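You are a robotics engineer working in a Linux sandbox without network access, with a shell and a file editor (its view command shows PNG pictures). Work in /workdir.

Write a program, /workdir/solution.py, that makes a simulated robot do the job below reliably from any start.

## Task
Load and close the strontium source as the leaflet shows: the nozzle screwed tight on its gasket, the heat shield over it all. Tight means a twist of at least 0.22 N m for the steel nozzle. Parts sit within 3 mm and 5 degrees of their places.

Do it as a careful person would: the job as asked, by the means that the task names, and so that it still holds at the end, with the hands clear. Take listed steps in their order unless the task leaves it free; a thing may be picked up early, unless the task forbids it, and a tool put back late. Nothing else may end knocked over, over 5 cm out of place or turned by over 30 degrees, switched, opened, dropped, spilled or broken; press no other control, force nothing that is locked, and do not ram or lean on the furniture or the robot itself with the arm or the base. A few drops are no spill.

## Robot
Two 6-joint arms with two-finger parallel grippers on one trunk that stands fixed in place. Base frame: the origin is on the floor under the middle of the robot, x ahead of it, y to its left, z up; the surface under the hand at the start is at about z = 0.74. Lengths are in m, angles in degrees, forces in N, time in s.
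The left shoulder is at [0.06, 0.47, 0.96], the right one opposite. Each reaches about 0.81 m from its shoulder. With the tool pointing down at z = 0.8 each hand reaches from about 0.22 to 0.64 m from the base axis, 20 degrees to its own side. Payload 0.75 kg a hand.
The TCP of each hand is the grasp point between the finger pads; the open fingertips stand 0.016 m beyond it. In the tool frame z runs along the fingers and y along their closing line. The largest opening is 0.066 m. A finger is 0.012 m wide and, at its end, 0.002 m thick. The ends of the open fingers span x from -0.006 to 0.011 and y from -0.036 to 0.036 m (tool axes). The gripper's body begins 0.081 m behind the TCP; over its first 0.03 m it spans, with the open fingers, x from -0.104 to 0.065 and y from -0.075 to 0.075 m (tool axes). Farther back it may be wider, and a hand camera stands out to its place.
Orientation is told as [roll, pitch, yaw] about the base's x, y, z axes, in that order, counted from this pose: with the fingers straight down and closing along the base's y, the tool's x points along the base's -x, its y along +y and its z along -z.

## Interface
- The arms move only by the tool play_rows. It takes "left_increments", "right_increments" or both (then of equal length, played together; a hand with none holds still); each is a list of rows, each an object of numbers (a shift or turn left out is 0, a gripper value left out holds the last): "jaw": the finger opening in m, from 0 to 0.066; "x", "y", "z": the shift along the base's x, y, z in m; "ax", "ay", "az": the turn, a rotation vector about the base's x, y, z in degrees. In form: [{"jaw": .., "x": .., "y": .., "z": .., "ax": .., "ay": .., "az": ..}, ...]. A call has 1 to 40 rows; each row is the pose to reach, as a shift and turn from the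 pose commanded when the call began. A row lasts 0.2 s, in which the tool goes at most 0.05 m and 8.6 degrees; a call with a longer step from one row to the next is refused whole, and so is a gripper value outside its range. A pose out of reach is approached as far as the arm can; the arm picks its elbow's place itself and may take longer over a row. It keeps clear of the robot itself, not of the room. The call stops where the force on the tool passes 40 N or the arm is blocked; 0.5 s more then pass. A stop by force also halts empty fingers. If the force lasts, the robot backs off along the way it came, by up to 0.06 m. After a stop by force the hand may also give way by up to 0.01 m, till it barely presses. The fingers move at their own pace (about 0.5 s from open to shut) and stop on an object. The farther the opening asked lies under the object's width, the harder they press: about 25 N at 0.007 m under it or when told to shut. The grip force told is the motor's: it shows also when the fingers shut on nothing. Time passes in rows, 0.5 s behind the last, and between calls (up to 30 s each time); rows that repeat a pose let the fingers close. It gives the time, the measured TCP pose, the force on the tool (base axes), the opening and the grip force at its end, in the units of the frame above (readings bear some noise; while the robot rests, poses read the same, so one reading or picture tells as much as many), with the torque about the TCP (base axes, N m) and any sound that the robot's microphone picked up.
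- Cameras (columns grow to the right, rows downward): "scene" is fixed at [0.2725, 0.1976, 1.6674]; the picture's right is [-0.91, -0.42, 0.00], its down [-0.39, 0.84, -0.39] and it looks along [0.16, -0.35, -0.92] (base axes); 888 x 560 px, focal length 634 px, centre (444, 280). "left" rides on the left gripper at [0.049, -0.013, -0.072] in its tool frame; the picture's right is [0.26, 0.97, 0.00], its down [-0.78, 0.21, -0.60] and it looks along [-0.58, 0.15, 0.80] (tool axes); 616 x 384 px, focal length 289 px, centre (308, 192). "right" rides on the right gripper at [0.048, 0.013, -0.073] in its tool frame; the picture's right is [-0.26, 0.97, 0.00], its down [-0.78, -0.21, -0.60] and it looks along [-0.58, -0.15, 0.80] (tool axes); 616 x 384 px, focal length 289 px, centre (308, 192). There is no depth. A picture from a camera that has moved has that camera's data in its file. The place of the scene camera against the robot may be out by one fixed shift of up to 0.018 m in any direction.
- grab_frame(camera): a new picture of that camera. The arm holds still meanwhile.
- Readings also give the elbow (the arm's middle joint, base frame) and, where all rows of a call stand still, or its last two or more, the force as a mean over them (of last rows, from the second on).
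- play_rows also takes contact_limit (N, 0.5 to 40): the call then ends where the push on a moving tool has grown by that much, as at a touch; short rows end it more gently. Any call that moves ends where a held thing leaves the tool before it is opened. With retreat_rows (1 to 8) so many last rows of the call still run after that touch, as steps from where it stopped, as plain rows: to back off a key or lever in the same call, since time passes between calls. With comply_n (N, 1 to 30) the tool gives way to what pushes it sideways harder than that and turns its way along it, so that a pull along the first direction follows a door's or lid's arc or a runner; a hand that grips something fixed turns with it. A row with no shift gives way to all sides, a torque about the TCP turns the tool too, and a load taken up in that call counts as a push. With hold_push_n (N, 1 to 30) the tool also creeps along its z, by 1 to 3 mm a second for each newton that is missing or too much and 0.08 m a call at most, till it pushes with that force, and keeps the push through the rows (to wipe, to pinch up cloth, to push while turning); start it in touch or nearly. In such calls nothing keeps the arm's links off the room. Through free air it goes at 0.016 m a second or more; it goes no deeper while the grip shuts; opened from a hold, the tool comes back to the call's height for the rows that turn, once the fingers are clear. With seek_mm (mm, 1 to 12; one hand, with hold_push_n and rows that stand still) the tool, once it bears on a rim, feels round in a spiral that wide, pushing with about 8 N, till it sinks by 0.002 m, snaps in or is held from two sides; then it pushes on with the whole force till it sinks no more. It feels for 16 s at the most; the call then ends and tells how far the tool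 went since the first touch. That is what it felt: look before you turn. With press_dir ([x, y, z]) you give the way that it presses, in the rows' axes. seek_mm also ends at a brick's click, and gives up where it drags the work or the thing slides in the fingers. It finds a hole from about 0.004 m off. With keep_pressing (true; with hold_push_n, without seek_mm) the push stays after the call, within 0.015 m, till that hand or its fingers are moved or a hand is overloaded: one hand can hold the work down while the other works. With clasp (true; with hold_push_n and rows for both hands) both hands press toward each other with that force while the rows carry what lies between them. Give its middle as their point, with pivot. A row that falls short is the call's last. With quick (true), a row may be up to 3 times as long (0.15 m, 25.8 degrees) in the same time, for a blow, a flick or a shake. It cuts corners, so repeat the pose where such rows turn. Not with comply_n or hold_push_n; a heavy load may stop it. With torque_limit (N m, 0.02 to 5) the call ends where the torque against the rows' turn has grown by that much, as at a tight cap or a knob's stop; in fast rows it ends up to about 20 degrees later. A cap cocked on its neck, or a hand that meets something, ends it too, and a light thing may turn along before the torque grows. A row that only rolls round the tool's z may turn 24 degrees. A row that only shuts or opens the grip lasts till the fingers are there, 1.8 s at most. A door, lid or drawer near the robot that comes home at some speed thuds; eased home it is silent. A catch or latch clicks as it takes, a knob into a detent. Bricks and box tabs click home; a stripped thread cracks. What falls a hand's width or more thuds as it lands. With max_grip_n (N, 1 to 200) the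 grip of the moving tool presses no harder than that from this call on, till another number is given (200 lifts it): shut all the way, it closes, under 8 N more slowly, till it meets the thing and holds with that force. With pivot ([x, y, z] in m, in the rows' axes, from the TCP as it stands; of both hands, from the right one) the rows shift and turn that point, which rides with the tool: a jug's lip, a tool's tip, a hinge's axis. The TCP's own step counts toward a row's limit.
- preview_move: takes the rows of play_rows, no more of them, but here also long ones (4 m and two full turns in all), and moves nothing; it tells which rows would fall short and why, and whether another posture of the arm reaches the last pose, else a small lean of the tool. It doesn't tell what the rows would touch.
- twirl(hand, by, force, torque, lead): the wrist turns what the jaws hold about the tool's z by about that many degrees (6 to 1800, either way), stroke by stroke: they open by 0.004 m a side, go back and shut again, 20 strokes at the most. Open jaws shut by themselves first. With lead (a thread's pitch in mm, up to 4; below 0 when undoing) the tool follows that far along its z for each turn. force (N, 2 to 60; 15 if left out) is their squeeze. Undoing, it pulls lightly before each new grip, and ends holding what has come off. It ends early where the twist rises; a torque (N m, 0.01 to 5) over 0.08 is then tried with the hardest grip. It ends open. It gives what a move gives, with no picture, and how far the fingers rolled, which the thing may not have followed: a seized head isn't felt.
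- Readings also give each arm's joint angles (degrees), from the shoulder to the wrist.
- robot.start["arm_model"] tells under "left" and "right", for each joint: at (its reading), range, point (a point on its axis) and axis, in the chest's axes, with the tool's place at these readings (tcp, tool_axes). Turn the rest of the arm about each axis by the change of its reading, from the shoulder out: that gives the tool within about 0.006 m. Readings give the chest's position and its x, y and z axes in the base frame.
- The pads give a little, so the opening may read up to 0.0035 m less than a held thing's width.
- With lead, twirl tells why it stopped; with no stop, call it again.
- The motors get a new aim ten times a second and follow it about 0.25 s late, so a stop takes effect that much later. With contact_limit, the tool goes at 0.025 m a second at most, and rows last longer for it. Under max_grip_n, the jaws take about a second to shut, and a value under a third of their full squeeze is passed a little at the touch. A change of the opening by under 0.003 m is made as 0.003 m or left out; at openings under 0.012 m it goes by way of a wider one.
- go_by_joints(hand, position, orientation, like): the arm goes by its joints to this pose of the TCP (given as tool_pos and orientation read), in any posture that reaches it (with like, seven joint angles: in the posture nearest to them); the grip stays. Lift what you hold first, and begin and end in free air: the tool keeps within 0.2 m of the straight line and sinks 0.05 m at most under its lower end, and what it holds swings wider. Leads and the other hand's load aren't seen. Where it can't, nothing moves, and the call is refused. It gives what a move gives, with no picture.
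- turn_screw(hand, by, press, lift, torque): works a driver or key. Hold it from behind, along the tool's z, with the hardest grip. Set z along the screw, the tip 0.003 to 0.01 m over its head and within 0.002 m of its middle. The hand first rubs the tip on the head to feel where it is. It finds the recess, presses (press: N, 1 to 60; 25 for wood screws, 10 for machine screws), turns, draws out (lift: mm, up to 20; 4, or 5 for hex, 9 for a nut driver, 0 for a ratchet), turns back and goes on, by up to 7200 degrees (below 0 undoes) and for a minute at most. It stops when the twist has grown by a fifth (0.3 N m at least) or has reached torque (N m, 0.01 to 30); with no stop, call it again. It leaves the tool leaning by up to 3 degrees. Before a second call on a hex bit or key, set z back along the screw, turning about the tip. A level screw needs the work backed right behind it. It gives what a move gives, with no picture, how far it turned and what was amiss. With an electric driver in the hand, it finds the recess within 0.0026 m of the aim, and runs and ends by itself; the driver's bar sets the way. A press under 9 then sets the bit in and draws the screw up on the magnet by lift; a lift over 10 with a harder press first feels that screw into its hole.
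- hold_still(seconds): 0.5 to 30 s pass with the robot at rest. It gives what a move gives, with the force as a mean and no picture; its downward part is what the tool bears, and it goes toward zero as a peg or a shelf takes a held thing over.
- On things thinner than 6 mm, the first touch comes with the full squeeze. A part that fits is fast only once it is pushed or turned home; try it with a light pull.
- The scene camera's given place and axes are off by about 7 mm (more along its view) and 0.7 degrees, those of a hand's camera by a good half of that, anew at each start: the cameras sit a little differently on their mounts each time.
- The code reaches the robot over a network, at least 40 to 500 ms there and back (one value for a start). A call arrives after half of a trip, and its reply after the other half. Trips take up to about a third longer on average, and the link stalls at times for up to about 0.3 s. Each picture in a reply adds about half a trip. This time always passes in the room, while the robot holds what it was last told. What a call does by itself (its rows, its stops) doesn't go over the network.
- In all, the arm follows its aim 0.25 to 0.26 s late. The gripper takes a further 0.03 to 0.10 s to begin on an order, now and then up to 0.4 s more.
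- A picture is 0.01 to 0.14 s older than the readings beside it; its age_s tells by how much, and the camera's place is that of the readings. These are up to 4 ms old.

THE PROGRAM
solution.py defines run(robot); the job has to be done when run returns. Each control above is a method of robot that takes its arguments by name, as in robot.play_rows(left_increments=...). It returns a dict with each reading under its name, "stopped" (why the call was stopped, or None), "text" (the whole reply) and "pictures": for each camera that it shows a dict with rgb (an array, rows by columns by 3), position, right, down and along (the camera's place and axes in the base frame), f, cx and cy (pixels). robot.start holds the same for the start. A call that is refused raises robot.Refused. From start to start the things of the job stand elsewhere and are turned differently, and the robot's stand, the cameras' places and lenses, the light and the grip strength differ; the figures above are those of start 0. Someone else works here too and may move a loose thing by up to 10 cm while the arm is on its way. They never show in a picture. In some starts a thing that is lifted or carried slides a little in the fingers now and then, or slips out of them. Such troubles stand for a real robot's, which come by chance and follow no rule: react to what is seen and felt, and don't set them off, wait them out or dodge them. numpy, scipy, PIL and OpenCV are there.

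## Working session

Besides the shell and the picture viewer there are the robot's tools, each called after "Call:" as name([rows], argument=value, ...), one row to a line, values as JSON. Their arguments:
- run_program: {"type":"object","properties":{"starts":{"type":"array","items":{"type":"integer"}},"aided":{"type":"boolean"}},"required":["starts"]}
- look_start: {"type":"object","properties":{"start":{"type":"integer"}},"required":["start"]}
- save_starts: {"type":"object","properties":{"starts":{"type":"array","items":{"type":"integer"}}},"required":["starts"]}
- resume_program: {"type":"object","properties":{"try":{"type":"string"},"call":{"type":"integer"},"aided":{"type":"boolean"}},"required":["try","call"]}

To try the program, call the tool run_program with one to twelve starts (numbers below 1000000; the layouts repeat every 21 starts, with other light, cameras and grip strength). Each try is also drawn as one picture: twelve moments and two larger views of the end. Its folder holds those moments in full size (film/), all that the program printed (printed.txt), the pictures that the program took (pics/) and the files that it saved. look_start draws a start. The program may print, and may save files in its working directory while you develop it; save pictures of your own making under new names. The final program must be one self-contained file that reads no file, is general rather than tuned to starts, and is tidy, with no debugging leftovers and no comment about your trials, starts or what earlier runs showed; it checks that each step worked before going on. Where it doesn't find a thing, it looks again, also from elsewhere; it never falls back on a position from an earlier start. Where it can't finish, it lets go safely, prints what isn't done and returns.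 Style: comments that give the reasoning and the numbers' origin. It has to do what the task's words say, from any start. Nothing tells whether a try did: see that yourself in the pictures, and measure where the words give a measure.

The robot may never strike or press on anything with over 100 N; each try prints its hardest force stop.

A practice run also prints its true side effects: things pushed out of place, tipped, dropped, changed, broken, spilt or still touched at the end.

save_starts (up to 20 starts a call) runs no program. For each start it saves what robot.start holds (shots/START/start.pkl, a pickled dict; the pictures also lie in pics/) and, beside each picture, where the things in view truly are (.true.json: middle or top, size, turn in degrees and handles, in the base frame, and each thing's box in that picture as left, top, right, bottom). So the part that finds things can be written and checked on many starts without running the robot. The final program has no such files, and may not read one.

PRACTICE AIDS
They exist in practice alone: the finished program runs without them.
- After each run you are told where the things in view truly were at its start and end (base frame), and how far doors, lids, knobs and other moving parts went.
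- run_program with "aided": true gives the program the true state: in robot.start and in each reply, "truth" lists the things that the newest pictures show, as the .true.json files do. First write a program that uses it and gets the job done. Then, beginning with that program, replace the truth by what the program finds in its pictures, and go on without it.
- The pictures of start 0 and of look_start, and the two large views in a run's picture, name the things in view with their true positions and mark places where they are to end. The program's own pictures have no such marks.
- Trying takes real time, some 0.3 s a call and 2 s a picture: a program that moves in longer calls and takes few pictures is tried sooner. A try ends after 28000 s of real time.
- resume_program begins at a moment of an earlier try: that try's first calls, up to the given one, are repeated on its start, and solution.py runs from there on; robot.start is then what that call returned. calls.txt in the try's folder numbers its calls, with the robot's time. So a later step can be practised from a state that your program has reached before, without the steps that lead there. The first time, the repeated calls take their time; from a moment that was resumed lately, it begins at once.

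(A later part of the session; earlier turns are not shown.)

```bash
cd /workdir; cat src/b_arm.py
```

```text
# ------------------------------------------------------------------ motion

OPEN = 0.066
# How much each joint is used to aim a part sideways, and a safe share of its dead band to skip when it
# turns round. Forearm roll and wrist pitch have the least friction for their lever.
AIMING = np.array([0.1, 0, 0.1, 1, 1, 0]) ** 2
SLACK = np.array([0, 0, 0, 0.08, 0.15, 0]) * DEG


class Friction:
    """A Kalman filter for how far each joint's aim must lead the joint to move it.

    Friction holds a joint until its aim leaves a dead band, and the arm's weight shifts that band. The state
    is the shift for each metre of lever (6), the bands' middles without it (6) and their half widths (6).
    The starting values are typical ones from stepping the joints to and fro; every move refines them.
    """

    def __init__(self, name):
        self.name = name
        self.state = np.array([0, 4.2, 0.8, 2.5, 1.5, 0, 0, 0.85, 0, 0, 0, 0, 0.15, 1.2, 0.4, 0.12, 0.15, 0.15]) * DEG
        self.doubt = np.diag((np.r_[0, 1.5, 1.5, 2, 2, 0, 0.1, 0.5, 0.4, 0.2, 0.2, 0.1, 0.1, 0.4, 0.2, 0.15, 0.15, 0.15] * DEG) ** 2)

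    def slope(self, joints, way):
        return np.hstack([np.diag(jacobian(self.name, joints)[2]), np.eye(6), np.diag(way)])

    def lead(self, joints, way):
        """The lead at which the joints go this way (+1 or -1 each), or with 0 the middle of the band."""
        return self.slope(joints, way) @ self.state

    def unsettle(self, amount):
        """Sag and friction change with posture and load; amount 1 stands for a wholly new posture."""
        drift = np.r_[np.zeros(6), 0.1, 0.4, 0.3, 0.1, 0.15, 0.1, 0.04, 0.2, 0.12, 0.05, 0.06, 0.04] * DEG
        self.doubt += np.diag(drift ** 2) * min(amount, 1)

    def learn(self, joints, way, lead, noise):
        """Joints that have just moved freely rest at the edge of their bands."""
        moved = way != 0
        slope = self.slope(joints, way)[moved]
        gain = self.doubt @ slope.T @ np.linalg.inv(slope @ self.doubt @ slope.T + np.diag(noise[moved] ** 2))
        self.state += gain @ (lead[moved] - slope @ self.state)
        self.doubt -= gain @ slope @ self.doubt


class Arm:
    """One arm: its readings, its calibration and moves that allow for the joints' friction."""

    def __init__(self, robot, name):
        self.robot, self.name = robot, name
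        self.zero = np.zeros(6)                  # true joint angle minus its reading
        self.friction = Friction(name)
        self.take(robot.start)
        self.aim = forward(name, self.at_ease)   # the pose last commanded, which rows count from
        self.adrift = True                       # whether that pose is only a guess, as at the start and after a stop
        self.jaw = self.width
        self.given_mount = invert(self.pose) @ View(robot.start["pictures"][name]).pose
        self.mount = self.given_mount            # the camera in the tool frame
        self.home = None                         # the pose at which it waits
        self.part = self.hold = None             # the part in the fingers, and its pose in the tool frame

    def take(self, reply):
        """Keep this arm's readings. The joints are worked out from the tool's pose, which has more digits."""
        name = self.name
        axes = Rotation.from_euler("xyz", reply[name + "_orientation"], degrees=True).as_matrix() @ DOWN
        self.joints = inverse(name, frame(reply[name + "_tool_pos"], axes))
        self.torque = np.array(reply[name + "_wrist_torque"])
        self.width = reply[name + "_width"]
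        self.reply = reply

    @property
    def pose(self):
        """Where the tool truly is."""
        return self.pose_at(self.joints)

    @property
    def lead(self):
        """How far each joint's aim is ahead of its reading."""
        return wrap(inverse(self.name, self.aim) - self.joints)

    @property
    def at_ease(self):
        """The joints' aims at which the arm stays where it is and pushes on nothing."""
        return self.joints + self.friction.lead(self.joints, np.zeros(6))

    def pose_at(self, joints):
        return forward(self.name, joints + self.zero)

    def joints_for(self, pose):
        return inverse(self.name, pose) - self.zero

    def play(self, aims, jaw=None, **options):
        """Command these joint aims, a row each; steps too long for a row are cut up."""
        poses, last = [], inverse(self.name, self.aim)
        for aim in aims:
            count = 1
            while True:
                part = [forward(self.name, last + (aim - last) * (k + 1) / count) for k in range(count)]
                steps = np.array([gap(a, b) for a, b in zip([poses[-1] if poses else self.aim] + part, part)])
                if norm(steps[:, :3]).max() < 0.048 and norm(steps[:, 3:]).max() < 8.3 * DEG:
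                    break
                count += 1
            poses += part
            last = aim
        if jaw is not None:
            self.jaw = float(np.clip(jaw, 0, OPEN))
        while poses:
            # A call takes 40 rows, and its rotation vectors must stay well under half a turn.
            steps = [gap(self.aim, pose) for pose in poses[:40]]
            count = next((k for k, step in enumerate(steps) if norm(step[3:]) > 150 * DEG), len(steps))
            rows = [dict(zip(("x", "y", "z", "ax", "ay", "az"), np.r_[step[:3], step[3:] / DEG].tolist()))
                    for step in steps[:count]]
            if jaw is not None:
                rows[0]["jaw"] = self.jaw
            try:
                self.take(self.robot.play_rows(**{self.name + "_increments": rows}, **options))
            except self.robot.Refused as refusal:
                raise Trouble("a move of the %s arm was refused: %s" % (self.name, refusal))
            # After a stop, or a row that fell short, the robot's commanded pose is wherever the arm got to.
            fault = self.reply["stopped"] or ("out of reach" in self.reply["text"] and "a pose was out of reach")
            if fault:
                self.aim, self.adrift = forward(self.name, self.at_ease), True
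                LOG('STOP', [line for line in self.reply["text"].split('\n') if 'reach' in line or 'stopped' in line])
                raise Trouble("the %s arm did not finish a move: %s" % (self.name, fault))
            self.aim, poses = poses[count - 1], poses[count:]

    def pin_aim(self):
        """In free air, command the guessed pose outright. A degree's error in it would upset a stretched elbow."""
        orientation = Rotation.from_matrix(self.aim[:3, :3] @ DOWN).as_euler("xyz", degrees=True)
        with suppress(self.robot.Refused):
            self.take(self.robot.go_by_joints(hand=self.name, position=self.aim[:3, 3].tolist(), orientation=orientation.tolist(),
                                              like=list(self.reply[self.name + "_joint angles"])))
            self.adrift = bool(self.reply["stopped"])

    def follow(self, path, jaw=None, free=True, rest=1, **options):
        """Move through these joint readings. Each joint's aim leads it by its dead band, in the way it goes."""
        start, lead = self.joints, self.lead
        aims, anchor, way, run = [], start.copy(), np.zeros(6), np.zeros(6)
        for joints in path:
            step = np.where(np.abs(joints - anchor) > 0.02 * DEG, joints - anchor, 0)
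            run = np.where(step * way < 0, 0, run) + np.abs(step)
            way, anchor = np.where(step != 0, np.sign(step), way), anchor + step
            before, lead = lead, np.where(way != 0, self.friction.lead(joints, way), lead)
            if not aims and len(path) > 1 and np.abs(lead - before).max() > 0.5 * DEG:
                aims.append(start + lead)        # cross the bands first, so that all joints set off together
            aims.append(joints + lead)
        self.play(aims + aims[-1:] * rest, jaw, **options)
        self.friction.unsettle(np.abs(self.joints - start).max() / (40 * DEG))
        if free and not self.adrift:
            went = ((self.joints - start) * way > 0.1 * DEG) | (run > 1.5 * DEG)
            speed = np.abs(path[-1] - (path[-2] if len(path) > 1 else start))
            # At a stretched elbow the robot's own aims for it and the shoulder stray from those worked out here.
            stretched = np.array([0, 0.05, 0.1, 0, 0, 0]) * max(50 * DEG - self.joints[2], 0)
            self.friction.learn(self.joints, way * went, self.lead, 0.04 * DEG + 0.03 * speed + stretched)

    def glide(self, *poses):
        """Go through poses by the joints' shortest ways, which must be known to be free."""
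        path = [self.joints]
        for goal in map(self.joints_for, poses):
            path += list(np.linspace(path[-1], goal, int(np.abs(goal - path[-1]).max() / (6 * DEG)) + 2)[1:])
        self.follow(path[1:], rest=2)

    def move(self, poses, step, **options):
        """Go through these tool poses in straight lines, by about one step a row."""
        path = []
        for start, end in zip([self.pose] + poses, poses):
            way = gap(start, end)
            count = int(max(1, np.ceil(norm(way[:3]) / step), np.ceil(norm(way[3:]) / (6 * DEG))))
            path += [self.joints_for(nudged(start, way * (k + 1) / count)) for k in range(count)]
        self.follow(path, **options)

    def thread(self, point, mouth, depth):
        """Lower a point of the tool through a mouth just below it, until it is that deep or meets something.

        From rest the joints stick and then jump, the heavy ones by a millimetre or more. So the light wrist
        joints do the aiming, and the shoulder alone, whose arc is nearly upright here, does the lowering.
        """
        way, stalled = np.zeros(6), 0
        falling = self.friction.lead(self.joints, np.ones(6))[1]     # the lead at which the shoulder goes down
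        step = np.eye(6)[1] * max(falling - 0.5 * DEG - self.lead[1], 0)
        for _ in range(60):
            tip, slope = carry(self.pose, point), jacobian(self.name, self.joints + self.zero)
            lever = slope[:3] + np.cross(slope[3:].T, tip - self.pose[:3, 3]).T
            over = tip[2] - mouth[2]
            off = (mouth + lever[:, 1] / lever[2, 1] * max(over, 0) - tip)[:2]
            if over > 1 * MM:
                falling = max(falling, self.lead[1])
            # Leading by 0.8 degrees more than in free air, the shoulder presses with about 3 N.
            pressing = self.lead[1] > falling + 0.8 * DEG
            stalled += pressing
            LOG('        over %.1f off' % (over / MM), (off / MM).round(2), 'lead %.2f' % ((self.lead[1] - falling) / DEG), self.force)
            if over < -depth or stalled > 4:
                return
            if norm(off) > 0.15 * MM:
                shift = unit(off) * np.clip(norm(off), 0.3 * MM, 0.8 * MM)
                aiming = AIMING * (np.linalg.solve(lever[:2] * AIMING @ lever[:2].T, shift) @ lever[:2])
                before, way = way, np.where(np.abs(aiming) * norm(lever.T) > 0.12 * MM, np.sign(aiming), way)
                step += aiming + SLACK * (way - before)
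            if not pressing and (norm(off) < 0.35 * MM or not 0 < over < 4.5 * MM):
                step[1] += 0.13 * DEG
            self.play([inverse(self.name, self.aim) + step])
            step = np.zeros(6)

    def relax(self):
        self.play([self.at_ease])

    def bear_down(self):
        """Rest the hand, with about 2 N, on what it holds, so that it follows that down."""
        aim = self.at_ease
        aim[1] = self.joints[1] + self.friction.lead(self.joints, np.ones(6))[1] + 0.4 * DEG
        self.play([aim])

    def grip(self, force):
        self.set_jaw(0, max_grip_n=force)

    def set_jaw(self, jaw, **options):
        self.play([inverse(self.name, self.aim)] * 2, jaw, **options)

    def grips(self, width):
        """The pads give, so the opening reads up to 3.5 mm less than a held part's width."""
        return -5 * MM < self.width - width < 2.5 * MM

    def look(self):
        view = View(self.robot.grab_frame(camera=self.name)["pictures"][self.name], self)
        self.joints = view.joints.copy()         # the picture's readings are the newest
        return view
```

```bash
cd /workdir; cat src/g_plan.py
```

```text
# The fingers open by this much more than a part's width to take it, and to let it go.
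TAKING_ROOM, LEAVING_ROOM = 14 * MM, 7 * MM
# The hand comes and goes along its fingers by this much, and lifts a part by as much.
BACK_OFF = 45 * MM
# A screwing stroke, which lies evenly about the line from the shoulder.
STROKE = 90 * DEG


class Seat:
    """Where a part goes. Heights are those of its lower end: where the close fit begins (gate),
    and where it clears all that stands round the seat (clear)."""

    def __init__(self, pose, gate, clear):
        self.pose, self.place, self.gate, self.clear = pose, pose[:3, 3], gate, clear

    def at(self, height):
        return np.r_[self.place[:2], height]


def backed(tool, by=BACK_OFF):
    return shifted(tool, -by * tool[:3, 2])


def alike(hold, other):
    """Whether a plan that was made for one hold also serves for the other."""
    return near(invert(hold), invert(other), 7 * MM, 8 * DEG)


def outward(arm, place):
    return bearing(place - SHOULDER[arm.name])


def awkwardness(arm, tools):
    """What it costs to bring the tool to these poses: about 1 for a posture that is just comfortable."""
    costs = []
    for tool in tools:
        joints = arm.joints_for(tool)
        if ease(joints) < 1 * DEG:
            return np.inf
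        costs.append((max(0, 25 * DEG - ease(joints)) / (10 * DEG)) ** 2 + (joints[3] / (70 * DEG)) ** 2 + (joints[5] / (90 * DEG)) ** 2)
    return max(costs)


def tightness(arm, clearance, states):
    """What it costs that the hand comes near to things in these states (tool pose, opening)."""
    least = min(clearance(arm_balls(arm, arm.joints_for(tool), width)) for tool, width in states)
    return np.inf if least < 0 else (max(0, 6 * MM - least) / (2.5 * MM)) ** 2


def disfavour(room, index):
    """After each setback, another third of the options is favoured, and more strongly."""
    return min(room.retries, 3) * ((index + room.retries) % 3 > 0)


def cheapest(options, extra):
    """The least (cost, option), where each (cost, option) gets an extra cost that is slow to work out."""
    best = (np.inf, None)
    for cost, option in sorted(options, key=lambda pair: pair[0]):
        if cost >= best[0]:
            break
        best = min(best, (cost + extra(option), option), key=lambda pair: pair[0])
    return best


def spun_tools(pose, hold):
    """The tool's poses all round a part's axis."""
    return [pose @ frame(axes=about_z(spin)) @ invert(hold) for spin in np.arange(0, 360, 7.5) * DEG]


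def plan_taking(room, arm, part, hold):
    """The (cost, tool pose) for taking a part from where it rests."""
    clearance, width = room.checker(), part.width(hold) + TAKING_ROOM
    tools = spun_tools(part.pose, hold)
    # Fingers that do not close level bring the lower one down on the mat.
    options = [(awkwardness(arm, [tool, backed(tool), shifted(tool, BACK_OFF * UP)]) + (tool[2, 1] / 0.3) ** 2
                + disfavour(room, index // 4), tool) for index, tool in enumerate(tools)]
    return cheapest(options, lambda tool: tightness(arm, clearance, [(tool, width), (backed(tool, 0.02), width), (backed(tool), OPEN)]))


def plan_seating(room, arm, part, hold, seat):
    """The (cost, tool pose) for letting a part go at its seat, or a little over it where the fingers have no room."""
    clearance, options = room.checker(but=part), []
    for tool in spun_tools(seat.pose, hold):
        cost = awkwardness(arm, [tool, shifted(tool, (seat.clear + 0.025 - seat.place[2]) * UP), backed(tool)])
        options += [(cost + (drop / (5 * MM)) ** 2, shifted(tool, drop * UP)) for drop in np.array([0, 2, 4, 6, 9, 12, 16]) * MM
                    if drop <= max(seat.gate - seat.place[2] - 4 * MM, 4 * MM)]
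    widths = [part.width(hold), part.width(hold) + LEAVING_ROOM]
    return cheapest(options, lambda tool: tightness(arm, clearance, itertools.product([tool, backed(tool, 0.02)], widths)))


def plan_hold(room, part, seat=None):
    """The (cost, (arm, hold)) that serves best where the part rests and, if one is given, at its seat."""
    def cost_of(option):
        arm, hold = option
        cost = plan_taking(room, arm, part, hold)[0]
        return cost + plan_seating(room, arm, part, hold, seat)[0] if seat and np.isfinite(cost) else cost

    # At a lean of 15 degrees the hand's own camera sees both the part's lower end and its seat.
    # A part that is only to be put elsewhere is best taken from straight above.
    wished = 15 * DEG if seat else tilt_of(part.pose)
    holds = [(((lean - wished) / (25 * DEG)) ** 2, part.hold(lean)) for lean in np.arange(-90, 136, 7.5) * DEG]
    holds += [] if seat else [(4, hold) for hold in part.spare_holds()]
    return cheapest([(cost, (arm, hold)) for arm in room.arms for cost, hold in holds], cost_of)


def in_the_way(room, part, seat, others):
    """The other part, if there is one, but for which this one could go straight to its seat, or else at all."""
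    for goal in (seat, None):
        if plan_hold(room, part, goal)[1]:
            return None
        for other in others:
            emptier = copy.copy(room)
            emptier.parts = [one for one in room.parts if one is not other]
            if plan_hold(emptier, part, goal)[1]:
                return other
    return None


def plan_grasp(room, part, seat):
    """The (arm, tool pose, hold) for taking a part, or None. If no hold serves at its seat, it must be put down on the way."""
    option = plan_hold(room, part, seat)[1] or plan_hold(room, part)[1]
    if option is None:
        return None
    arm, hold = option
    LOG('   plan', part.name, arm.name, round(np.arctan2(-hold[0, 2], -hold[2, 2]) / DEG))
    return arm, plan_taking(room, arm, part, hold)[1], hold


def plan_resting(room, arm, seat):
    """The tool's pose for putting its part on a free spot of the mat, from where the seat is easily reached."""
    part, options = arm.part, []
    posts = np.vstack([room.posts(), [*room.source[:2, 3], 0.075, 0]])
    for index, (reach, azimuth) in enumerate(itertools.product(np.arange(0.3, 0.55, 0.05), np.arange(0, 81, 8) * DEG)):
        azimuth *= -SIDE[arm.name]
        place = np.r_[(SHOULDER[arm.name] + reach * level(azimuth))[:2], TABLE]
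        space = min(room.over_leaflet(place), *(norm(posts[:, :2] - place[:2]) - posts[:, 2]))
        # If it cannot be stood up, it lies with its lower end away from the arm: leaning outward, the hand can right it.
        for pose, extent in ((frame(place), part.radius), (shifted(part.lying(azimuth + np.pi), place), part.length / 2)):
            if room.on_mat(place, extent + 0.03) and space > extent + 0.035:
                cost, tool = plan_seating(room, arm, part, arm.hold, Seat(pose, pose[2, 3], pose[2, 3] + 0.02))
                # Within 0.1 m of another thing, a tall part would be in the hand's way.
                crowding = max(extent + 0.1 - space, 0) / 0.02 * part.length / 0.1
                options.append((cost + crowding ** 2 + disfavour(room, index), tool))

    def onward(tool):
        rested = copy.copy(part)
        rested.pose = tool @ arm.hold
        return min(plan_hold(room, rested, seat)[0], 100)

    tool = cheapest(sorted(options, key=lambda option: option[0])[:8], onward)[1]
    if tool is None:
        raise Trouble("there is no place to put the %s down" % part.name)
    return tool


def plan_turning(room, pinch):
    """The arm and the tool's pose that begin a screwing stroke: as upright as the arm reaches with ease."""
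    for lean, arm in itertools.product(np.arange(0, 41, 1) * DEG, sorted(room.arms, key=lambda arm: norm(pinch - SHOULDER[arm.name]))):
        tool = frame(pinch, tool_axes(outward(arm, pinch) + STROKE / 2, lean)) @ frame(-PINCH)
        # At an elbow under 50 degrees the hand's height is erratic, and friction alone reads as 25 N at the tool.
        # A leaning hand rises and sinks in each stroke, though, so the two are traded off.
        if arm.joints_for(tool)[2] > 58 * DEG - 0.8 * lean and ease(arm.joints_for(backed(tool))) > 0:
            return arm, tool
    raise Trouble("no hand can turn the nozzle")


def swivelled(arm, axis, facing):
    """The joints that keep the pinch on an upright axis while the hand faces another way.

    Shoulder and elbow, which stick and jump, stay as they are. So the wrist keeps to its circle round the
    waist, where that meets the line through the axis along the facing, and the hand leans to reach the axis.
    """
    shoulder, wrist = SHOULDER[arm.name], carry(arm.pose, -HAND * UP)
    along, aside = (about_z(-facing) @ (axis - shoulder))[:2]
    short = along - np.sqrt(norm((wrist - shoulder)[:2]) ** 2 - aside ** 2)
    axes = tool_axes(facing, np.arcsin((short + PINCH[0]) / (HAND + PINCH[2])))
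    return arm.joints_for(frame(np.r_[axis[:2], wrist[2]] - short * level(facing) + HAND * axes[:, 2], axes))
```

```bash
cd /workdir; cat src/f_room.py
```

```text
# ---------------------------------------------------------------- planning

# Balls (x, y, z, radius in mm, margins included) that cover a finger, y counted from its inner face,
# and the rest of the hand: rail, both camera housings and the wrist.
FINGER_BALLS = np.array([(x, y, z, 1.2) for z, xs, ys in ((14.5, (0.3, 4.6, 9), (1,)), (8, (-2, 4, 10.5), (1.3, 4.2)))
                         for x in xs for y in ys]
                        + [(x, 5.5, 0, 4.5) for x in (-3, 3.5, 10)] + [(x, 9, -13, 8) for x in (-5, 2.5, 10)]
                        + [(-5, 14, -30, 13), (9, 14, -30, 13), (-9, 21, -52, 21), (13, 21, -52, 21)]) * MM
HAND_BALLS = np.array([(x, y, -97, 26) for x in (-14, 14) for y in (-56, -19, 19, 56)]
                      + [(52, y, -78, 22) for y in (-12, 12)] + [(-85, y, -106, 27) for y in (-8, 8)]
                      + [(-50, 0, -112, 26), (0, 0, -140, 42), (0, 0, -195, 42)]) * MM
# A posture drawn in toward the shoulder, whatever the waist and the rolls: the hand is 0.3 m over the table.
TUCKED = np.array([np.nan, -25, 112, np.nan, 85, np.nan]) * DEG
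PARKED = {name: frame([0.25, 0.5 * side, 1.08], tool_axes(0.15 * side, 0)) for name, side in SIDE.items()}
# From these poses, higher than anything on the table, the hands' cameras overlook the mat.
LOOKOUTS = {name: [frame([0.3, y * side, 1.03], tool_axes(-0.2 * side, 0)) for y in (0.25, 0.05)] for name, side in SIDE.items()}
# After a setback a view is taken from aside or more steeply, by these degrees, lest the same glare or cover spoil it.
OTHER_VIEWS = [(0, 0), (35, -12), (-35, 12), (-50, -12), (50, 12)]
# Boxes by their lowest and highest corners: the robot's own deck, and what is fixed round the source's foot.
DECK = np.array([[(-999, -999, 0), (180, 999, 845)]]) * MM
FIXTURES = np.array([[(-63, -63, -99), (63, 63, 9)],                 # its base plate
                     [(-999, 325, -99), (999, 999, 110)],            # the higher table on the left
                     [(-999, -999, -99), (999, -362, 18)],           # the next job's leads and plugs
                     [(52, -999, -99), (999, -362, 105)]]) * MM      # and its chassis, with the handles


def off_boxes(points, boxes):
    return norm(np.maximum(boxes[:, 0] - points[:, None], points[:, None] - boxes[:, 1]).clip(0)).min(1)


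def parked(arm):
    return near(arm.pose, arm.home, 0.05, 20 * DEG)


def moved_balls(pose, balls):
    return np.c_[carry(pose, balls[:, :3]), balls[:, 3]]


def arm_balls(arm, joints, width, loaded=False):
    """Balls in the base frame that cover an arm and, if loaded, what it holds."""
    tool = arm.pose_at(joints)
    fingers = FINGER_BALLS + [0, width / 2, 0, 0]
    load = [moved_balls(arm.hold, arm.part.balls())] if loaded and arm.part else []
    hand = np.vstack([fingers, fingers * [1, -1, 1, 1], HAND_BALLS] + load)
    elbow, wrist = elbow_of(arm.name, joints + arm.zero), carry(tool, -HAND * UP)
    forearm = np.c_[np.linspace(elbow, wrist, 6)[:-1], np.full(5, 0.045)]
    return np.vstack([moved_balls(tool, hand), forearm])


def behind_balls(balls, points, eye):
    sight, offset = unit(eye - points), balls[:, :3] - points[:, None]
    along = np.maximum((offset * sight[:, None]).sum(-1), 0)
    return ((offset ** 2).sum(-1) - along ** 2 < balls[:, 3] ** 2).any(1)


def home_for(arm, eye):
    """Where an arm waits: ahead of its shoulder, or swung in over the deck if it would hide the mat from this eye."""
    joints = arm.joints_for(PARKED[arm.name])
    upper_arm = np.c_[np.linspace(SHOULDER[arm.name], elbow_of(arm.name, joints), 6), np.full(6, 0.07)]
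    mat = grid(0.25, 0.04) * [0.85, 1.7, 0] + [0.48, 0.04, TABLE]
    if behind_balls(np.vstack([arm_balls(arm, joints, OPEN) + [0, 0, 0, 0.01], upper_arm]), mat, eye).mean() > 0.15:
        joints[0] -= 100 * DEG * SIDE[arm.name]
    return arm.pose_at(joints)


def behind_fingers(tool, width, points, eye):
    """A line of sight passes through a convex piece if it enters all its faces' planes before it leaves any."""
    hidden = np.zeros(len(points), bool)
    for planes, side in itertools.product(FINGER_PLANES, (-1, 1)):
        start, end = ((carry(invert(tool), places) * [1, side, 1] - [0, width / 2, 0]) @ planes[:, :3].T + planes[:, 3]
                      for places in (points, eye))
        crossing = start / (start - end + 1e-12)
        hidden |= np.where(start > end, crossing, 0).max(1).clip(0) < np.where(start > end, 1, crossing).min(1).clip(None, 1)
    return hidden


def behind_part(part, pose, points, eye):
    return part.hides(carry(invert(pose), points), carry(invert(pose), eye))


def behind_posts(posts, points, eye):
    return np.any([behind(points, eye, radius, TABLE - 0.01, top, (x, y)) for x, y, radius, top in posts], axis=0)


class Room:
    """What the arms must keep off, and ways round it."""

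    def __init__(self, arms, parts):
        self.arms, self.parts = arms, parts
        self.source = self.leaflet = None
        self.block = np.eye(4)                   # the loading block's pose, once it is found
        self.retries = 0                         # the setbacks with the present part; each changes views and grasps
        self.stands = {}                         # the posts of the slug's block and of the gasket's peg, by part

    def other(self, arm):
        return next(one for one in self.arms if one is not arm)

    def source_posts(self):
        """Upright cylinders (x, y, radius, top): flange, body and neck."""
        x, y, top = self.source[:3, 3]
        return [[x, y, FLANGE_RADIUS, top - BODY_HEIGHT + 2 * MM], [x, y, BODY_RADIUS, top], [x, y, NECK_RADIUS, top + NECK_HEIGHT]]

    def posts(self, but=None):
        posts = self.source_posts() + [[x, y, 5.5 * MM, TABLE + 13 * MM] for x, y, _ in carry(self.source, SCREWS)]
        posts += [post for stand in self.stands.values() for post in stand]
        resting = [part for part in self.parts if part.pose is not None and part is not but]
        return np.array(posts + [post for part in resting for post in part.posts()])

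    def on_mat(self, places, margin):
        """Which places lie that far within this job's part of the mat, between the table's edges and the tape."""
        x, y, _ = np.moveaxis(places - self.source[:3, 3], -1, 0)
        return np.min([x + 0.21, 0.21 - x, y + 0.3, 0.3 - y], axis=0) > margin

    def bears(self, part, pose):
        """Whether a part that was let go can rest at this pose: on or in the block, or beside that and the base plate."""
        if not part.handled or isinstance(part, Ring):
            return True
        axis = carry(pose, np.outer(np.linspace(0.1, 0.9, 5) * part.length, UP))
        on_block, on_plate = ((np.abs(carry(invert(base), axis)[:, :2]) < halves[:2]).all(1)
                              for base, halves in ((self.block, BLOCK), (self.source, FIXTURES[0, 1])))
        foot = axis[2, 2] - TABLE - (part.radius if tilt_of(pose) > 45 * DEG else part.length / 2)
        return on_block[2] if foot > BLOCK[2] / 2 else foot > SLUG_HOLE[2] / 2 or not (on_block.any() or on_plate[2])

    def over_leaflet(self, points):
        x, y, z = np.moveaxis(carry(invert(self.leaflet), points), -1, 0)
        slope = (np.abs(x) * LEAFLET[2] + z * LEAFLET[0] - LEAFLET[0] * LEAFLET[2]) / np.hypot(LEAFLET[0], LEAFLET[2])
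        return np.max([slope, np.abs(y) - LEAFLET[1], z - LEAFLET[2]], axis=0)

    def behind_leaflet(self, points, eye):
        return (self.over_leaflet(points + unit(eye - points) * np.arange(0, 0.4, 0.02)[:, None, None]) < 0.005).any(0)

    def screened(self, view, but):
        """The view, knowing what all things but one (a part, or None for the source) hide in it."""
        view = copy.copy(view)
        poses = {part: part.pose for part in self.parts} | {arm.part: arm.pose @ arm.hold for arm in self.arms if arm.part}
        view.screens = [partial(behind_part, part, pose) for part, pose in poses.items() if part is not but and pose is not None]
        for arm in (arm for arm in self.arms if arm is not view.arm):
            view.screens += [partial(behind_balls, arm_balls(arm, arm.joints, arm.width)[2 * len(FINGER_BALLS):]),
                             partial(behind_fingers, arm.pose, arm.width)]
        if but is not None:
            view.screens.append(partial(behind_posts, self.source_posts() + self.stands.get(but, [])))
        return view

    def checker(self, arm=None, but=None, coming=()):
        """A function that tells by how much balls clear the things but one. For an arm's balls it minds the
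        other arm too, where it is and at the tool poses that it is coming to."""
        posts, other = self.posts(but), self.other(arm)
        others = np.vstack([arm_balls(other, joints, other.width, loaded=True)
                            for joints in [other.joints] + [other.joints_for(tool) for tool in coming]])
        on_table = invert(shifted(self.source, (TABLE - self.source[2, 3]) * UP))

        def clearance(balls):
            place, radius = balls[:, :3], balls[:, 3]
            beside, over = norm(place[:, None, :2] - posts[:, :2]) - posts[:, 2], place[:, 2:] - posts[:, 3]
            free = [np.where((beside > 0) & (over > 0), np.hypot(beside, over), np.maximum(beside, over)).min(1),
                    off_boxes(place, DECK), off_boxes(carry(on_table, place), FIXTURES),
                    place[:, 2] - TABLE + 5 * MM * (radius < 5 * MM),    # the fingertips may touch the mat
                    self.over_leaflet(place) - 0.008]
            if arm:
                free.append((norm(place[:, None] - others[:, :3]) - others[:, 3]).min(1) - 0.012)
            return (np.min(free, axis=0) - radius).min()

        return clearance

    def route(self, arm, goal):
        """Joint readings, a row each, from here to a posture; None if there is no free way.

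        The way is the shortest through a few postures: both ends drawn back, raised or tucked in.
        """
        clearance = self.checker(arm)
        postures = [arm.joints, goal]
        for joints, far_end in zip(postures[:2], postures[::-1]):
            tool = arm.pose_at(joints)
            postures += [arm.joints_for(shifted(backed(tool, back), rise * UP))
                         for back, rise in itertools.product((0, 0.05, 0.12), (0, 0.07, 0.15)) if back or rise]
            postures += [joints + share * np.nan_to_num(TUCKED - joints) for share in (0.3, 0.6, 1)]
            postures.append(np.r_[joints[0], np.where(np.isnan(TUCKED), far_end, TUCKED)[1:]])
        postures[2:] = [joints for joints in postures[2:] if ease(joints) > 0]

        def free(joints):
            return clearance(arm_balls(arm, joints, max(arm.width, arm.jaw), loaded=True))

        def rows(start, end):
            span = max(np.abs(end - start).max() / (6 * DEG), norm(arm.pose_at(start)[:3, 3] - arm.pose_at(end)[:3, 3]) / 0.03)
            return int(span) + 1

        def lack(joints):
            # Fast moves stray by a centimetre or so; near its ends a way need be no freer than they are.
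            wanted = [at_end + 0.15 * norm(arm.pose_at(joints)[:3, 3] - place) - 2 * MM for place, at_end in ends]
            return max(min([0.02] + wanted) - free(joints), 0)

        ends = [(arm.pose_at(joints)[:3, 3], free(joints)) for joints in postures[:2]]
        lengths, lacks = np.array([[rows(a, b) + 2.0 for a in postures] for b in postures]), {}
        while True:
            # Only the legs of the way that is shortest so far are checked; a tight one then counts as longer.
            before, corners = dijkstra(lengths, indices=1, return_predecessors=True)[1], [0]
            while corners[-1] != 1:
                corners.append(before[corners[-1]])
            legs = list(zip(corners, corners[1:]))
            if all(leg in lacks for leg in legs):
                break
            for a, b in set(legs) - set(lacks):
                lacks[a, b] = lacks[b, a] = max(map(lack, np.linspace(postures[a], postures[b], 2 * rows(postures[a], postures[b]) + 1)))
                lengths[a, b] = lengths[b, a] = lengths[a, b] + 4000 * lacks[a, b]
        LOG('      route', arm.name, corners, 'lack %.1f' % (max(lacks[leg] for leg in legs) / MM))
        if max(lacks[leg] for leg in legs) > 0.012:
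            return None
        # Each leg's first row repeats the corner, so that the trailing arm does not cut it.
        return [joints for a, b in legs for joints in np.linspace(postures[a], postures[b], rows(postures[a], postures[b]) + 1)][1:]

    def travel(self, arm, pose, jaw=None):
        path = self.route(arm, arm.joints_for(pose))
        if path is None:
            raise Trouble("there is no free way for the %s arm" % arm.name)
        # A short last row brings the arm gently to rest.
        arm.follow(path[:-1] + [0.2 * ([arm.joints] + path)[-2] + 0.8 * path[-1], path[-1]], jaw, rest=2)

    def park(self, *arms):
        """Out of the scene camera's and the other arm's way."""
        if len(arms) > 1 and not parked(arms[0]) and not self.route(arms[0], arms[0].joints_for(arms[0].home)):
            arms = arms[::-1]                    # the second one has to make way first
        for arm in arms:
            if not parked(arm):
                self.travel(arm, arm.home)
            if arm.adrift:
                arm.pin_aim()

    def visit(self, arm, target, azimuth, lean, distance, tilt=0.0, jaw=OPEN, coming=()):
        """Go to a free pose, as like the wished one as may be, whose camera sees the target over the fingertips.
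        Tells whether there is one."""
        clearance, options, blocked = self.checker(arm, coming=coming), [], []
        sight = arm.mount[:3, :3] @ unit(np.array([0, -0.4, 1.0]))
        aside, steeper = np.array(OTHER_VIEWS[self.retries % len(OTHER_VIEWS)]) * DEG
        for swing, more, farther in itertools.product(np.arange(-75, 76, 15) * DEG, np.arange(-40, 61, 10) * DEG, np.arange(0, 0.16, 0.025)):
            axes = tool_axes(azimuth + swing, lean + more) @ about_x(tilt)
            pose = frame(target - axes @ (arm.mount[:3, 3] + sight * (distance + farther)), axes)
            joints = arm.joints_for(pose)
            # With the forearm rolled over, its play tips the other way and spoils the calibration.
            rolled = max(abs(joints[3]) - 70 * DEG, 0) / 2
            options.append(((swing - aside) ** 2 + (more + steeper) ** 2 + (8 * farther) ** 2 + rolled ** 2, pose, joints))
        for _, pose, joints in sorted(options, key=lambda option: option[0]):
            if ease(joints) < 0 or any(np.abs(joints - tried).max() < 20 * DEG for tried in blocked) or len(blocked) > 3:
                continue
            ray = np.linspace(target, carry(pose, arm.mount[:3, 3]), 12)[3:]
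            if clearance(arm_balls(arm, joints, OPEN)) > 0.012 and self.checker(arm)(np.c_[ray, np.zeros(9)]) > 0:
                if self.route(arm, joints):
                    LOG('      visit', arm.name, 'dist %.3f lean %d' % (norm(ray[-1] - target), 180 - tilt_of(pose) / DEG), (joints / DEG).round())
                    self.travel(arm, pose, jaw)
                    return True
                blocked.append(joints)
        return False
```

```bash
cd /workdir; sed -n 1,330p src/h_job.py
```

```text
# --------------------------------------------------------------------- job

# Views of the source for each arm's calibration: swing from the line to its shoulder, lean and sideways tilt
# (degrees), distance (m) and finger opening (m). They differ enough to tell the joints' offsets apart.
CALIBRATION_VIEWS = [(0, 10, 0, 0.24, OPEN), (35, 15, 6, 0.2, 0.04), (-35, 15, -6, 0.2, OPEN),
                     (-15, 35, 6, 0.18, 0.04), (20, 30, -6, 0.16, OPEN), (0, 5, 0, 0.16, OPEN)]
# Where a part is aimed, beside the measured mouth of its seat, at the first try and at the later ones.
SEARCH = np.array([(0, 0, 0), (0, 0, 0), (0.6, 0, 0), (-0.3, 0.5, 0), (-0.3, -0.5, 0)]) * MM
# The nozzle's lower end over the body's top when it stands loose on its thread, and when it is screwed home.
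NOZZLE_LOOSE, NOZZLE_HOME = 10.8 * MM, 6.5 * MM
# The task asks for 0.22 N m. The reading is good to about 0.05 N m, so half as much again is aimed at;
# if the fingers slip before that, the lower figure will do.
TWIST_WANTED, TWIST_ENOUGH = 0.34, 0.27


class Job:
    def __init__(self, robot):
        self.robot = robot
        self.arms = [Arm(robot, name) for name in SIDE]
        self.parts = make_parts()
        *self.heaters, self.crucible, self.slug, self.gasket, self.nozzle, self.shield = self.parts
        self.room = Room(self.arms, self.parts)
        self.scene_error = np.zeros(3)           # from where the scene camera puts things to where they are
        self.scene = None                        # the scene camera's latest view
        self.anchors = {}                        # for each arm, its last posture at the source and its error there
        self.seated = []
        self.twists = []                         # all readings of the twist on the nozzle
        self.tight = False

    # ---- finding things

    def overviews(self):
        """Pictures of the whole mat: three by the scene camera, then some by each hand from high up."""
        for _ in range(3):
            self.room.park(*self.arms)
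            self.scene = View(self.robot.grab_frame(camera="scene")["pictures"]["scene"]).moved(frame(self.scene_error))
            yield self.scene
        for arm in self.arms:
            for lookout in LOOKOUTS[arm.name]:
                self.room.park(*self.arms)
                arm.glide(PARKED[arm.name], lookout)
                view = arm.look()
                arm.glide(PARKED[arm.name], arm.home)
                yield view

    def begin(self):
        """Find source, leaflet and parts, and calibrate the arms."""
        room = self.room
        for arm in self.arms:
            arm.home = home_for(arm, np.array(self.robot.start["pictures"]["scene"]["position"]))
            arm.glide(PARKED[arm.name], arm.home)    # the hands start high over the table, and this leads up and back
        # In plain view the source scores 0.4 to 0.7, half hidden about 0.3, and other things under 0.2.
        found = []
        for view in self.overviews():
            found.append((*source_from_above(view), view))
            LOG('source', found[-1][1][:3, 3], 'score %.2f' % found[-1][0])
            if found[-1][0] > 0.35:
                break
        score, room.source, view = max(found, key=lambda match: match[0])
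        if score < 0.2:
            raise Trouble("the source is not to be seen")
        from_above = room.source[:3, 3]
        room.leaflet = find_leaflet(self.scene, room.source)[1]
        self.survey(self.scene)
        self.calibrate()
        if not view.arm:
            self.scene_error = (room.source[:3, 3] - from_above) * [1, 1, 0]
        room.leaflet = shifted(room.leaflet, self.scene_error)
        for part in self.parts:
            part.pose = None
        LOG('scene error', self.scene_error / MM)

    def search(self, view, part):
        """Matches (score, pose), best first, of a loose part anywhere on this job's mat."""
        room, centre = self.room, np.r_[self.room.source[:2, 3], TABLE]
        view, others = room.screened(view, part), [one for one in self.parts if one is not part and one.pose is not None]

        def allowed(places):
            return room.on_mat(places, -0.04) & (norm((places - centre)[:, :2]) > FLANGE_RADIUS) \
                & view.shows(places) & ~room.behind_leaflet(places, view.eye)

        matches, whole = [], view
        if part.handled and not view.arm:        # unless it is where it was, the picture has changed where it is
            view = view.since(*part.handled)
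        if part is self.slug:
            # In its block it is hard to tell from above, so the block is looked for. That scores over 0.6 in
            # plain view; less will do only until a close look has shown where it is.
            score, block = find_block(whole, part, centre, 0.45, allowed)
            LOG('   block %.2f' % score, block is not None and block[:3, 3])
            if score > (0.6 if part.handled else 0.4 if view.arm else 0.15):
                room.block, matches = block, [(score, block @ frame(SLUG_HOLE))]
                room.stands[part] = [[*carry(block, [x, 0, 0])[:2], 24 * MM, TABLE + BLOCK[2]] for x in np.linspace(-60, 60, 6) * MM]
            if part.handled:
                matches = [best_match(view, part, [room.block @ frame(SLUG_HOLE)], 0.008, view.grain(1.2))]
        matches += [(score, pose) for height, lying in part.rests if height != SLUG_HOLE[2]
                    for score, pose in find_part(view, part, centre + height * UP, 0.45, lying, allowed) if room.bears(part, pose)
                    and all(norm(part.middle(pose) - one.middle(one.pose)) > 0.9 * (part.radius + one.radius) for one in others)]
        return sorted(matches, key=lambda match: -match[0])

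    def survey(self, view):
        """Bring the loose parts' places up to date from an overview, beginning with those easiest to tell."""
        grain = view.grain(1.0)
        loose = [part for part in (self.shield, self.gasket, *self.heaters, self.slug, self.crucible, self.nozzle)
                 if part not in self.seated]
        for part in loose:
            if part.pose is not None and not view.arm and best_match(view, part, [part.pose], 0.01, grain)[0] < 0.6 * part.score:
                part.pose = None
        for part in (part for part in loose if part.pose is None):
            matches = [pose for score, pose in self.search(view, part) if score > 0.15
                       and all(norm(part.middle(pose) - place) > 0.02 for place in part.not_at)]
            if matches:
                self.note(part, matches[0])
                part.score = best_match(view, part, [part.pose], 0.01, grain)[0]
                LOG('   survey', part.name, (part.pose[:3, 3] / MM).round(), 'tilt %d score %.2f' % (tilt_of(part.pose) / DEG, part.score))

    def note(self, part, pose):
        part.pose = pose
        if part is self.gasket and pose[2, 3] > TABLE + PEG_SHOULDER / 2:
            PEG.pose = frame([*pose[:2, 3], TABLE])
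            self.room.stands[part] = PEG.posts()

    def calibrate(self):
        room = self.room
        calibration = Calibration(self.arms, room.source)
        for arm in self.arms:
            good, located = 0, False
            for swing, lean, tilt, distance, jaw in CALIBRATION_VIEWS * 2:
                target = room.source[:3, 3]
                try:
                    if not room.visit(arm, target, outward(arm, target) + swing * DEG, lean * DEG, distance, tilt * DEG, jaw):
                        continue
                    views = [arm.look()]
                    if not located:
                        for opening in (0.04, 0.014):
                            arm.set_jaw(opening)
                            views.append(arm.look())
                        arm.mount = find_mount(views)
                except Trouble as trouble:
                    print(trouble)
                    continue
                for view in views:
                    view.refresh()
                    fingers = fit_fingers(view)
                    LOG(arm.name, 'fingers %.2f' % fingers.share, (gap(view.tool, fingers.pose)[:3] / MM).round(2))
                    if fingers.share > 0.6:
                        located = True
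                        calibration.add(view, fingers, fingers=True)
                        calibration.solve()
                view = views[0]
                view.refresh()
                fit = fit_shape([view], source_shape, calibration.source, [5 * MM] * 3 + [2 * DEG] * 3, (8, 6, 4, 3, 2, 2))
                if fit.share < 0.7:
                    fit = first_source_fit(view, calibration.source)
                if fit.share < 0.6 and not good:     # an overview by an uncalibrated hand can be off by a hand's width
                    fit = first_source_fit(view, source_from_above(view)[1])
                LOG(arm.name, 'source %.2f' % fit.share, (gap(calibration.source, fit.pose) / ([MM] * 3 + [DEG] * 3)).round(2))
                if fit.share > 0.6:
                    good += 1
                    calibration.add(view, fit)
                    calibration.solve()
                    room.source = calibration.source
                if good >= len(CALIBRATION_VIEWS) and located:
                    break
            if good < 4 or not located:
                raise Trouble("the %s camera cannot be calibrated on the source" % arm.name)
            room.park(arm)
        LOG('cal', room.source[:3, 3], [(arm.zero / DEG).round(2) for arm in self.arms])

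    def anchored(self, view, part, needed=False):
        """A hand camera's view for measuring a part at the source, which it is lined up with.

        What is left after the calibration is mostly under a millimetre, but up to 4 mm in unusual postures.
        """
        source, arm = self.room.source, view.arm
        joints, motion = self.anchors.get(arm, (np.inf, None))
        kept = np.abs(view.joints - joints).max() < 0.3 * DEG
        motion = motion if kept else np.eye(4)
        bare = self.room.screened(view.moved(motion), None)
        for scale, reaches, enough in ((1, (4, 3, 2, 2), 0.68), (4, (8, 6, 4, 3, 2, 2), 0.5)):
            spread = spread_about(source, frame(view.eye), np.repeat([0.7 * MM, 0.25 * DEG], 3) * scale)
            fit = fit_shape([bare], source_shape, source, spread, reaches)
            LOG('      anchor', view.arm.name, 'kept' * int(kept), 'share %.2f n %d' % (fit.share, fit.count), (gap(source, fit.pose) / ([MM] * 3 + [DEG] * 3)).round(2))
            if fit.share > enough and fit.count > 40:
                motion, kept = source @ invert(fit.pose) @ motion, True
                self.anchors[arm] = (view.joints, motion)
                break
        if needed and not kept:
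            raise Trouble("the %s camera cannot make out the source" % arm.name)
        return self.room.screened(view.moved(motion), part)

    # ---- taking a part

    def sight(self, arm, part, views, reach):
        """Look at a resting part once more and fit it in all these views. Tells whether it is there."""
        views.append(self.room.screened(arm.look(), part))
        score, fit = fit_resting(views[-1:], self.room, part, part.middle(part.pose), reach)
        KEEP('sight', views[-1], (part.name, fit.pose))
        LOG('   sight', part.name, 'score %.2f share %.2f' % (score, fit.share), (gap(part.pose, fit.pose)[:3] / MM).round(1))
        if norm(part.middle(fit.pose) - part.middle(part.pose)) > 6 * MM:
            del views[:-1]                       # it has been moved since the earlier views
        if len(views) > 1 and score > 0.3:       # glare may spoil one view, so their joint score counts too
            joint, fit = fit_resting(views, self.room, part, part.middle(fit.pose), 4 * MM)
            score = max(score, joint)
            LOG('     both score %.2f share %.2f' % (joint, fit.share), (fit.place / MM).round(1))
        if score < part.least_score:
            return False
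        LOG('     truth', TRUE(part, fit.pose, self.room.source))
        self.note(part, fit.pose)
        return True

    def approach(self, part, seat):
        """Look at a part from the side, and then along the way in. Gives (part, arm, tool pose, hold) for
        taking it, or for taking another part that is in the way; None if either is not there."""
        room, views, middle = self.room, [], part.middle(part.pose)
        grasp = plan_grasp(room, part, seat)
        arm = grasp[0] if grasp else min(self.arms, key=lambda arm: norm(middle - SHOULDER[arm.name]))
        facing = bearing(np.cross(grasp[1][:3, 1], UP)) if grasp else 0
        azimuths, lean, lying = facing + np.array([-115, -65, 65, 115]) * DEG, 15 * DEG, tilt_of(part.pose) > 45 * DEG
        if part is self.crucible and lying:      # one of its ends has to be seen
            azimuths, lean = bearing(part.pose[:3, 2]) + np.array([-160, -20, 20, 160]) * DEG, 35 * DEG
        azimuth = min(azimuths, key=lambda azimuth: abs(wrap(azimuth - outward(arm, middle))))
        distance = max(0.15 + 2 * part.radius, 2.5 * part.length * lying)     # so that all of it is in the picture
        if not (room.visit(arm, middle, azimuth, lean, distance) and self.sight(arm, part, views, max(0.03, part.radius))):
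            return part.dismiss()
        # Slug and gasket stay on their stands, which are not to be moved.
        others = [one for one in self.parts if one.pose is not None and one not in (part, self.slug, self.gasket, *self.seated)]
        other = seat and in_the_way(room, part, seat, others)
        if other:
            LOG('   in the way', other.name)
            return self.approach(other, None)
        for _ in range(3):
            before, grasp = part.pose, plan_grasp(room, part, seat)
            if not grasp:
                print("no hand can take the %s where it seems to be" % part.name)
                return part.dismiss()
            arm, tool, hold = grasp
            room.park(room.other(arm))
            room.travel(arm, backed(tool), jaw=OPEN)
            if not self.sight(arm, part, views, 0.02):
                part.pose = None
                return None
            if norm(part.middle(before) - part.middle(part.pose)) < 5 * MM and before[:3, 2] @ part.pose[:3, 2] > 0.98:
                # The same grasp on the part as it was last measured.
                swing = turn(np.cross(before[:3, 2], part.pose[:3, 2]))
                return part, arm, frame(part.pose[:3, 3], swing) @ frame(-before[:3, 3]) @ tool, hold
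        raise Trouble("the %s does not keep its place" % part.name)

    def pick_up(self, part, arm, tool, hold):
        """From the backed-off pose of a grasp, take the part and lift it."""
        arm.move([backed(tool, 0.025)], 0.008, jaw=part.width(hold) + TAKING_ROOM)
        for _ in range(3):
            arm.move([tool], 0.004, rest=2)
            LOG('   at grasp', (tool[:3, :3].T @ gap(tool, arm.pose)[:3] / MM).round(1), (gap(tool, arm.pose)[3:] / DEG).round(1))
            if near(arm.pose, tool, 2.5 * MM, 2 * DEG):
                break
        part.handle(self.scene)
        if not near(arm.pose, tool, 5 * MM, 4 * DEG):
            part.pose = None
            raise Trouble("the fingers do not get round the %s" % part.name)
        arm.grip(part.grip_force)
        LOG('   gripped', arm.width, arm.squeeze)
        if not arm.grips(part.width(hold)):
            part.pose = None
            raise Trouble("the fingers have missed the %s" % part.name)
        arm.part, arm.hold, part.pose, gripped = part, hold, None, arm.width
        arm.move([shifted(arm.pose, 0.02 * UP)], 0.004, free=False, rest=0)
        # A sound grip keeps its width. A round part that is held short of its widest gets squeezed out.
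        if 1.5 * MM < gripped - arm.width < gripped / 4:
            arm.move([shifted(tool, 3 * MM * UP)], 0.006, free=False)
            self.let_go(arm)
            part.pose = None
            raise Trouble("the %s was slipping from the fingers" % part.name)
        arm.move([shifted(arm.pose, (BACK_OFF - 0.02) * UP)], 0.008)

    def fetch(self, part, seat):
        """Find a loose part and pick it up, or first another one that is in its way."""
        for view in self.overviews():
            self.survey(view)
            if part.pose is not None:
                grasp = self.approach(part, seat)
                if grasp:
                    return self.pick_up(*grasp)
                self.room.retries += 1
        part.not_at = []
        raise Trouble("the %s is not to be found" % part.name)

    # ---- seating a part

    def measure(self, arm):
        """Where the held part is, seen by its own hand's camera and by the other hand's from the side."""
        part = arm.part
        if not arm.grips(part.grip_width):
            raise Trouble("the %s has left the fingers" % part.name)
        views = [self.anchored(self.room.other(arm).look(), part, needed=True), self.anchored(arm.look(), part)]
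        # A part seldom slides or swings far, so the fit of a wider search has to be clearly better.
        score, fit = fit_held(views, part, arm.hold, 2.5 * MM, 6 * DEG)
        for swing, wanted, margin in ((24 * DEG, 1, 0.03), (75 * DEG, 0.45, 0.08)):
            if score < wanted:
                wide = fit_held(views, part, arm.hold, 10 * MM, swing)
                score, fit = wide if wide[0] > score + margin else (score, fit)
        for view in views:
            KEEP('held', view, (part.name, fit.pose))
        LOG('   held score %.2f share %.2f n %d' % (score, fit.share, fit.count), 'moved', (arm.pose[:3, :3].T @ gap(arm.pose @ arm.hold, fit.pose)[:3] / MM).round(2),
            (arm.pose[:3, :3].T @ gap(arm.pose @ arm.hold, fit.pose)[3:] / DEG).round(1), 'force', arm.force)
        LOG('     truth', TRUE(part, fit.pose, self.room.source))
        if score < 0.33:
            raise Trouble("the %s cannot be made out in the fingers" % part.name)
        arm.hold = invert(arm.pose) @ fit.pose
        return fit.pose

    def observe(self, arm, seat, tool):
        """Bring the other hand's camera to where it sees the seat from the side, clear of the tool's way."""
        observer, target = self.room.other(arm), seat.at(seat.gate)
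        straight, facing = outward(observer, target), bearing(np.cross(tool[:3, 1], UP))
        swing = min(wrap(facing + np.array([-90, 90]) * DEG - straight), key=abs)
        self.room.visit(observer, target, straight + np.clip(swing, -25 * DEG, 25 * DEG), 40 * DEG,
                        0.15 + 1.5 * arm.part.radius, coming=[tool, backed(tool)])

    def present(self, arm, seat):
        """Hold the part over its seat and measure it there. Gives the height at which it is to be let go."""
        for _ in range(3):
            planned = arm.hold
            tool = plan_seating(self.room, arm, arm.part, planned, seat)[1]
            if tool is None:
                break
            release = (tool @ planned)[2, 3]
            self.room.travel(arm, shifted(tool, (seat.clear + 0.025 - release) * UP))
            self.observe(arm, seat, tool)
```

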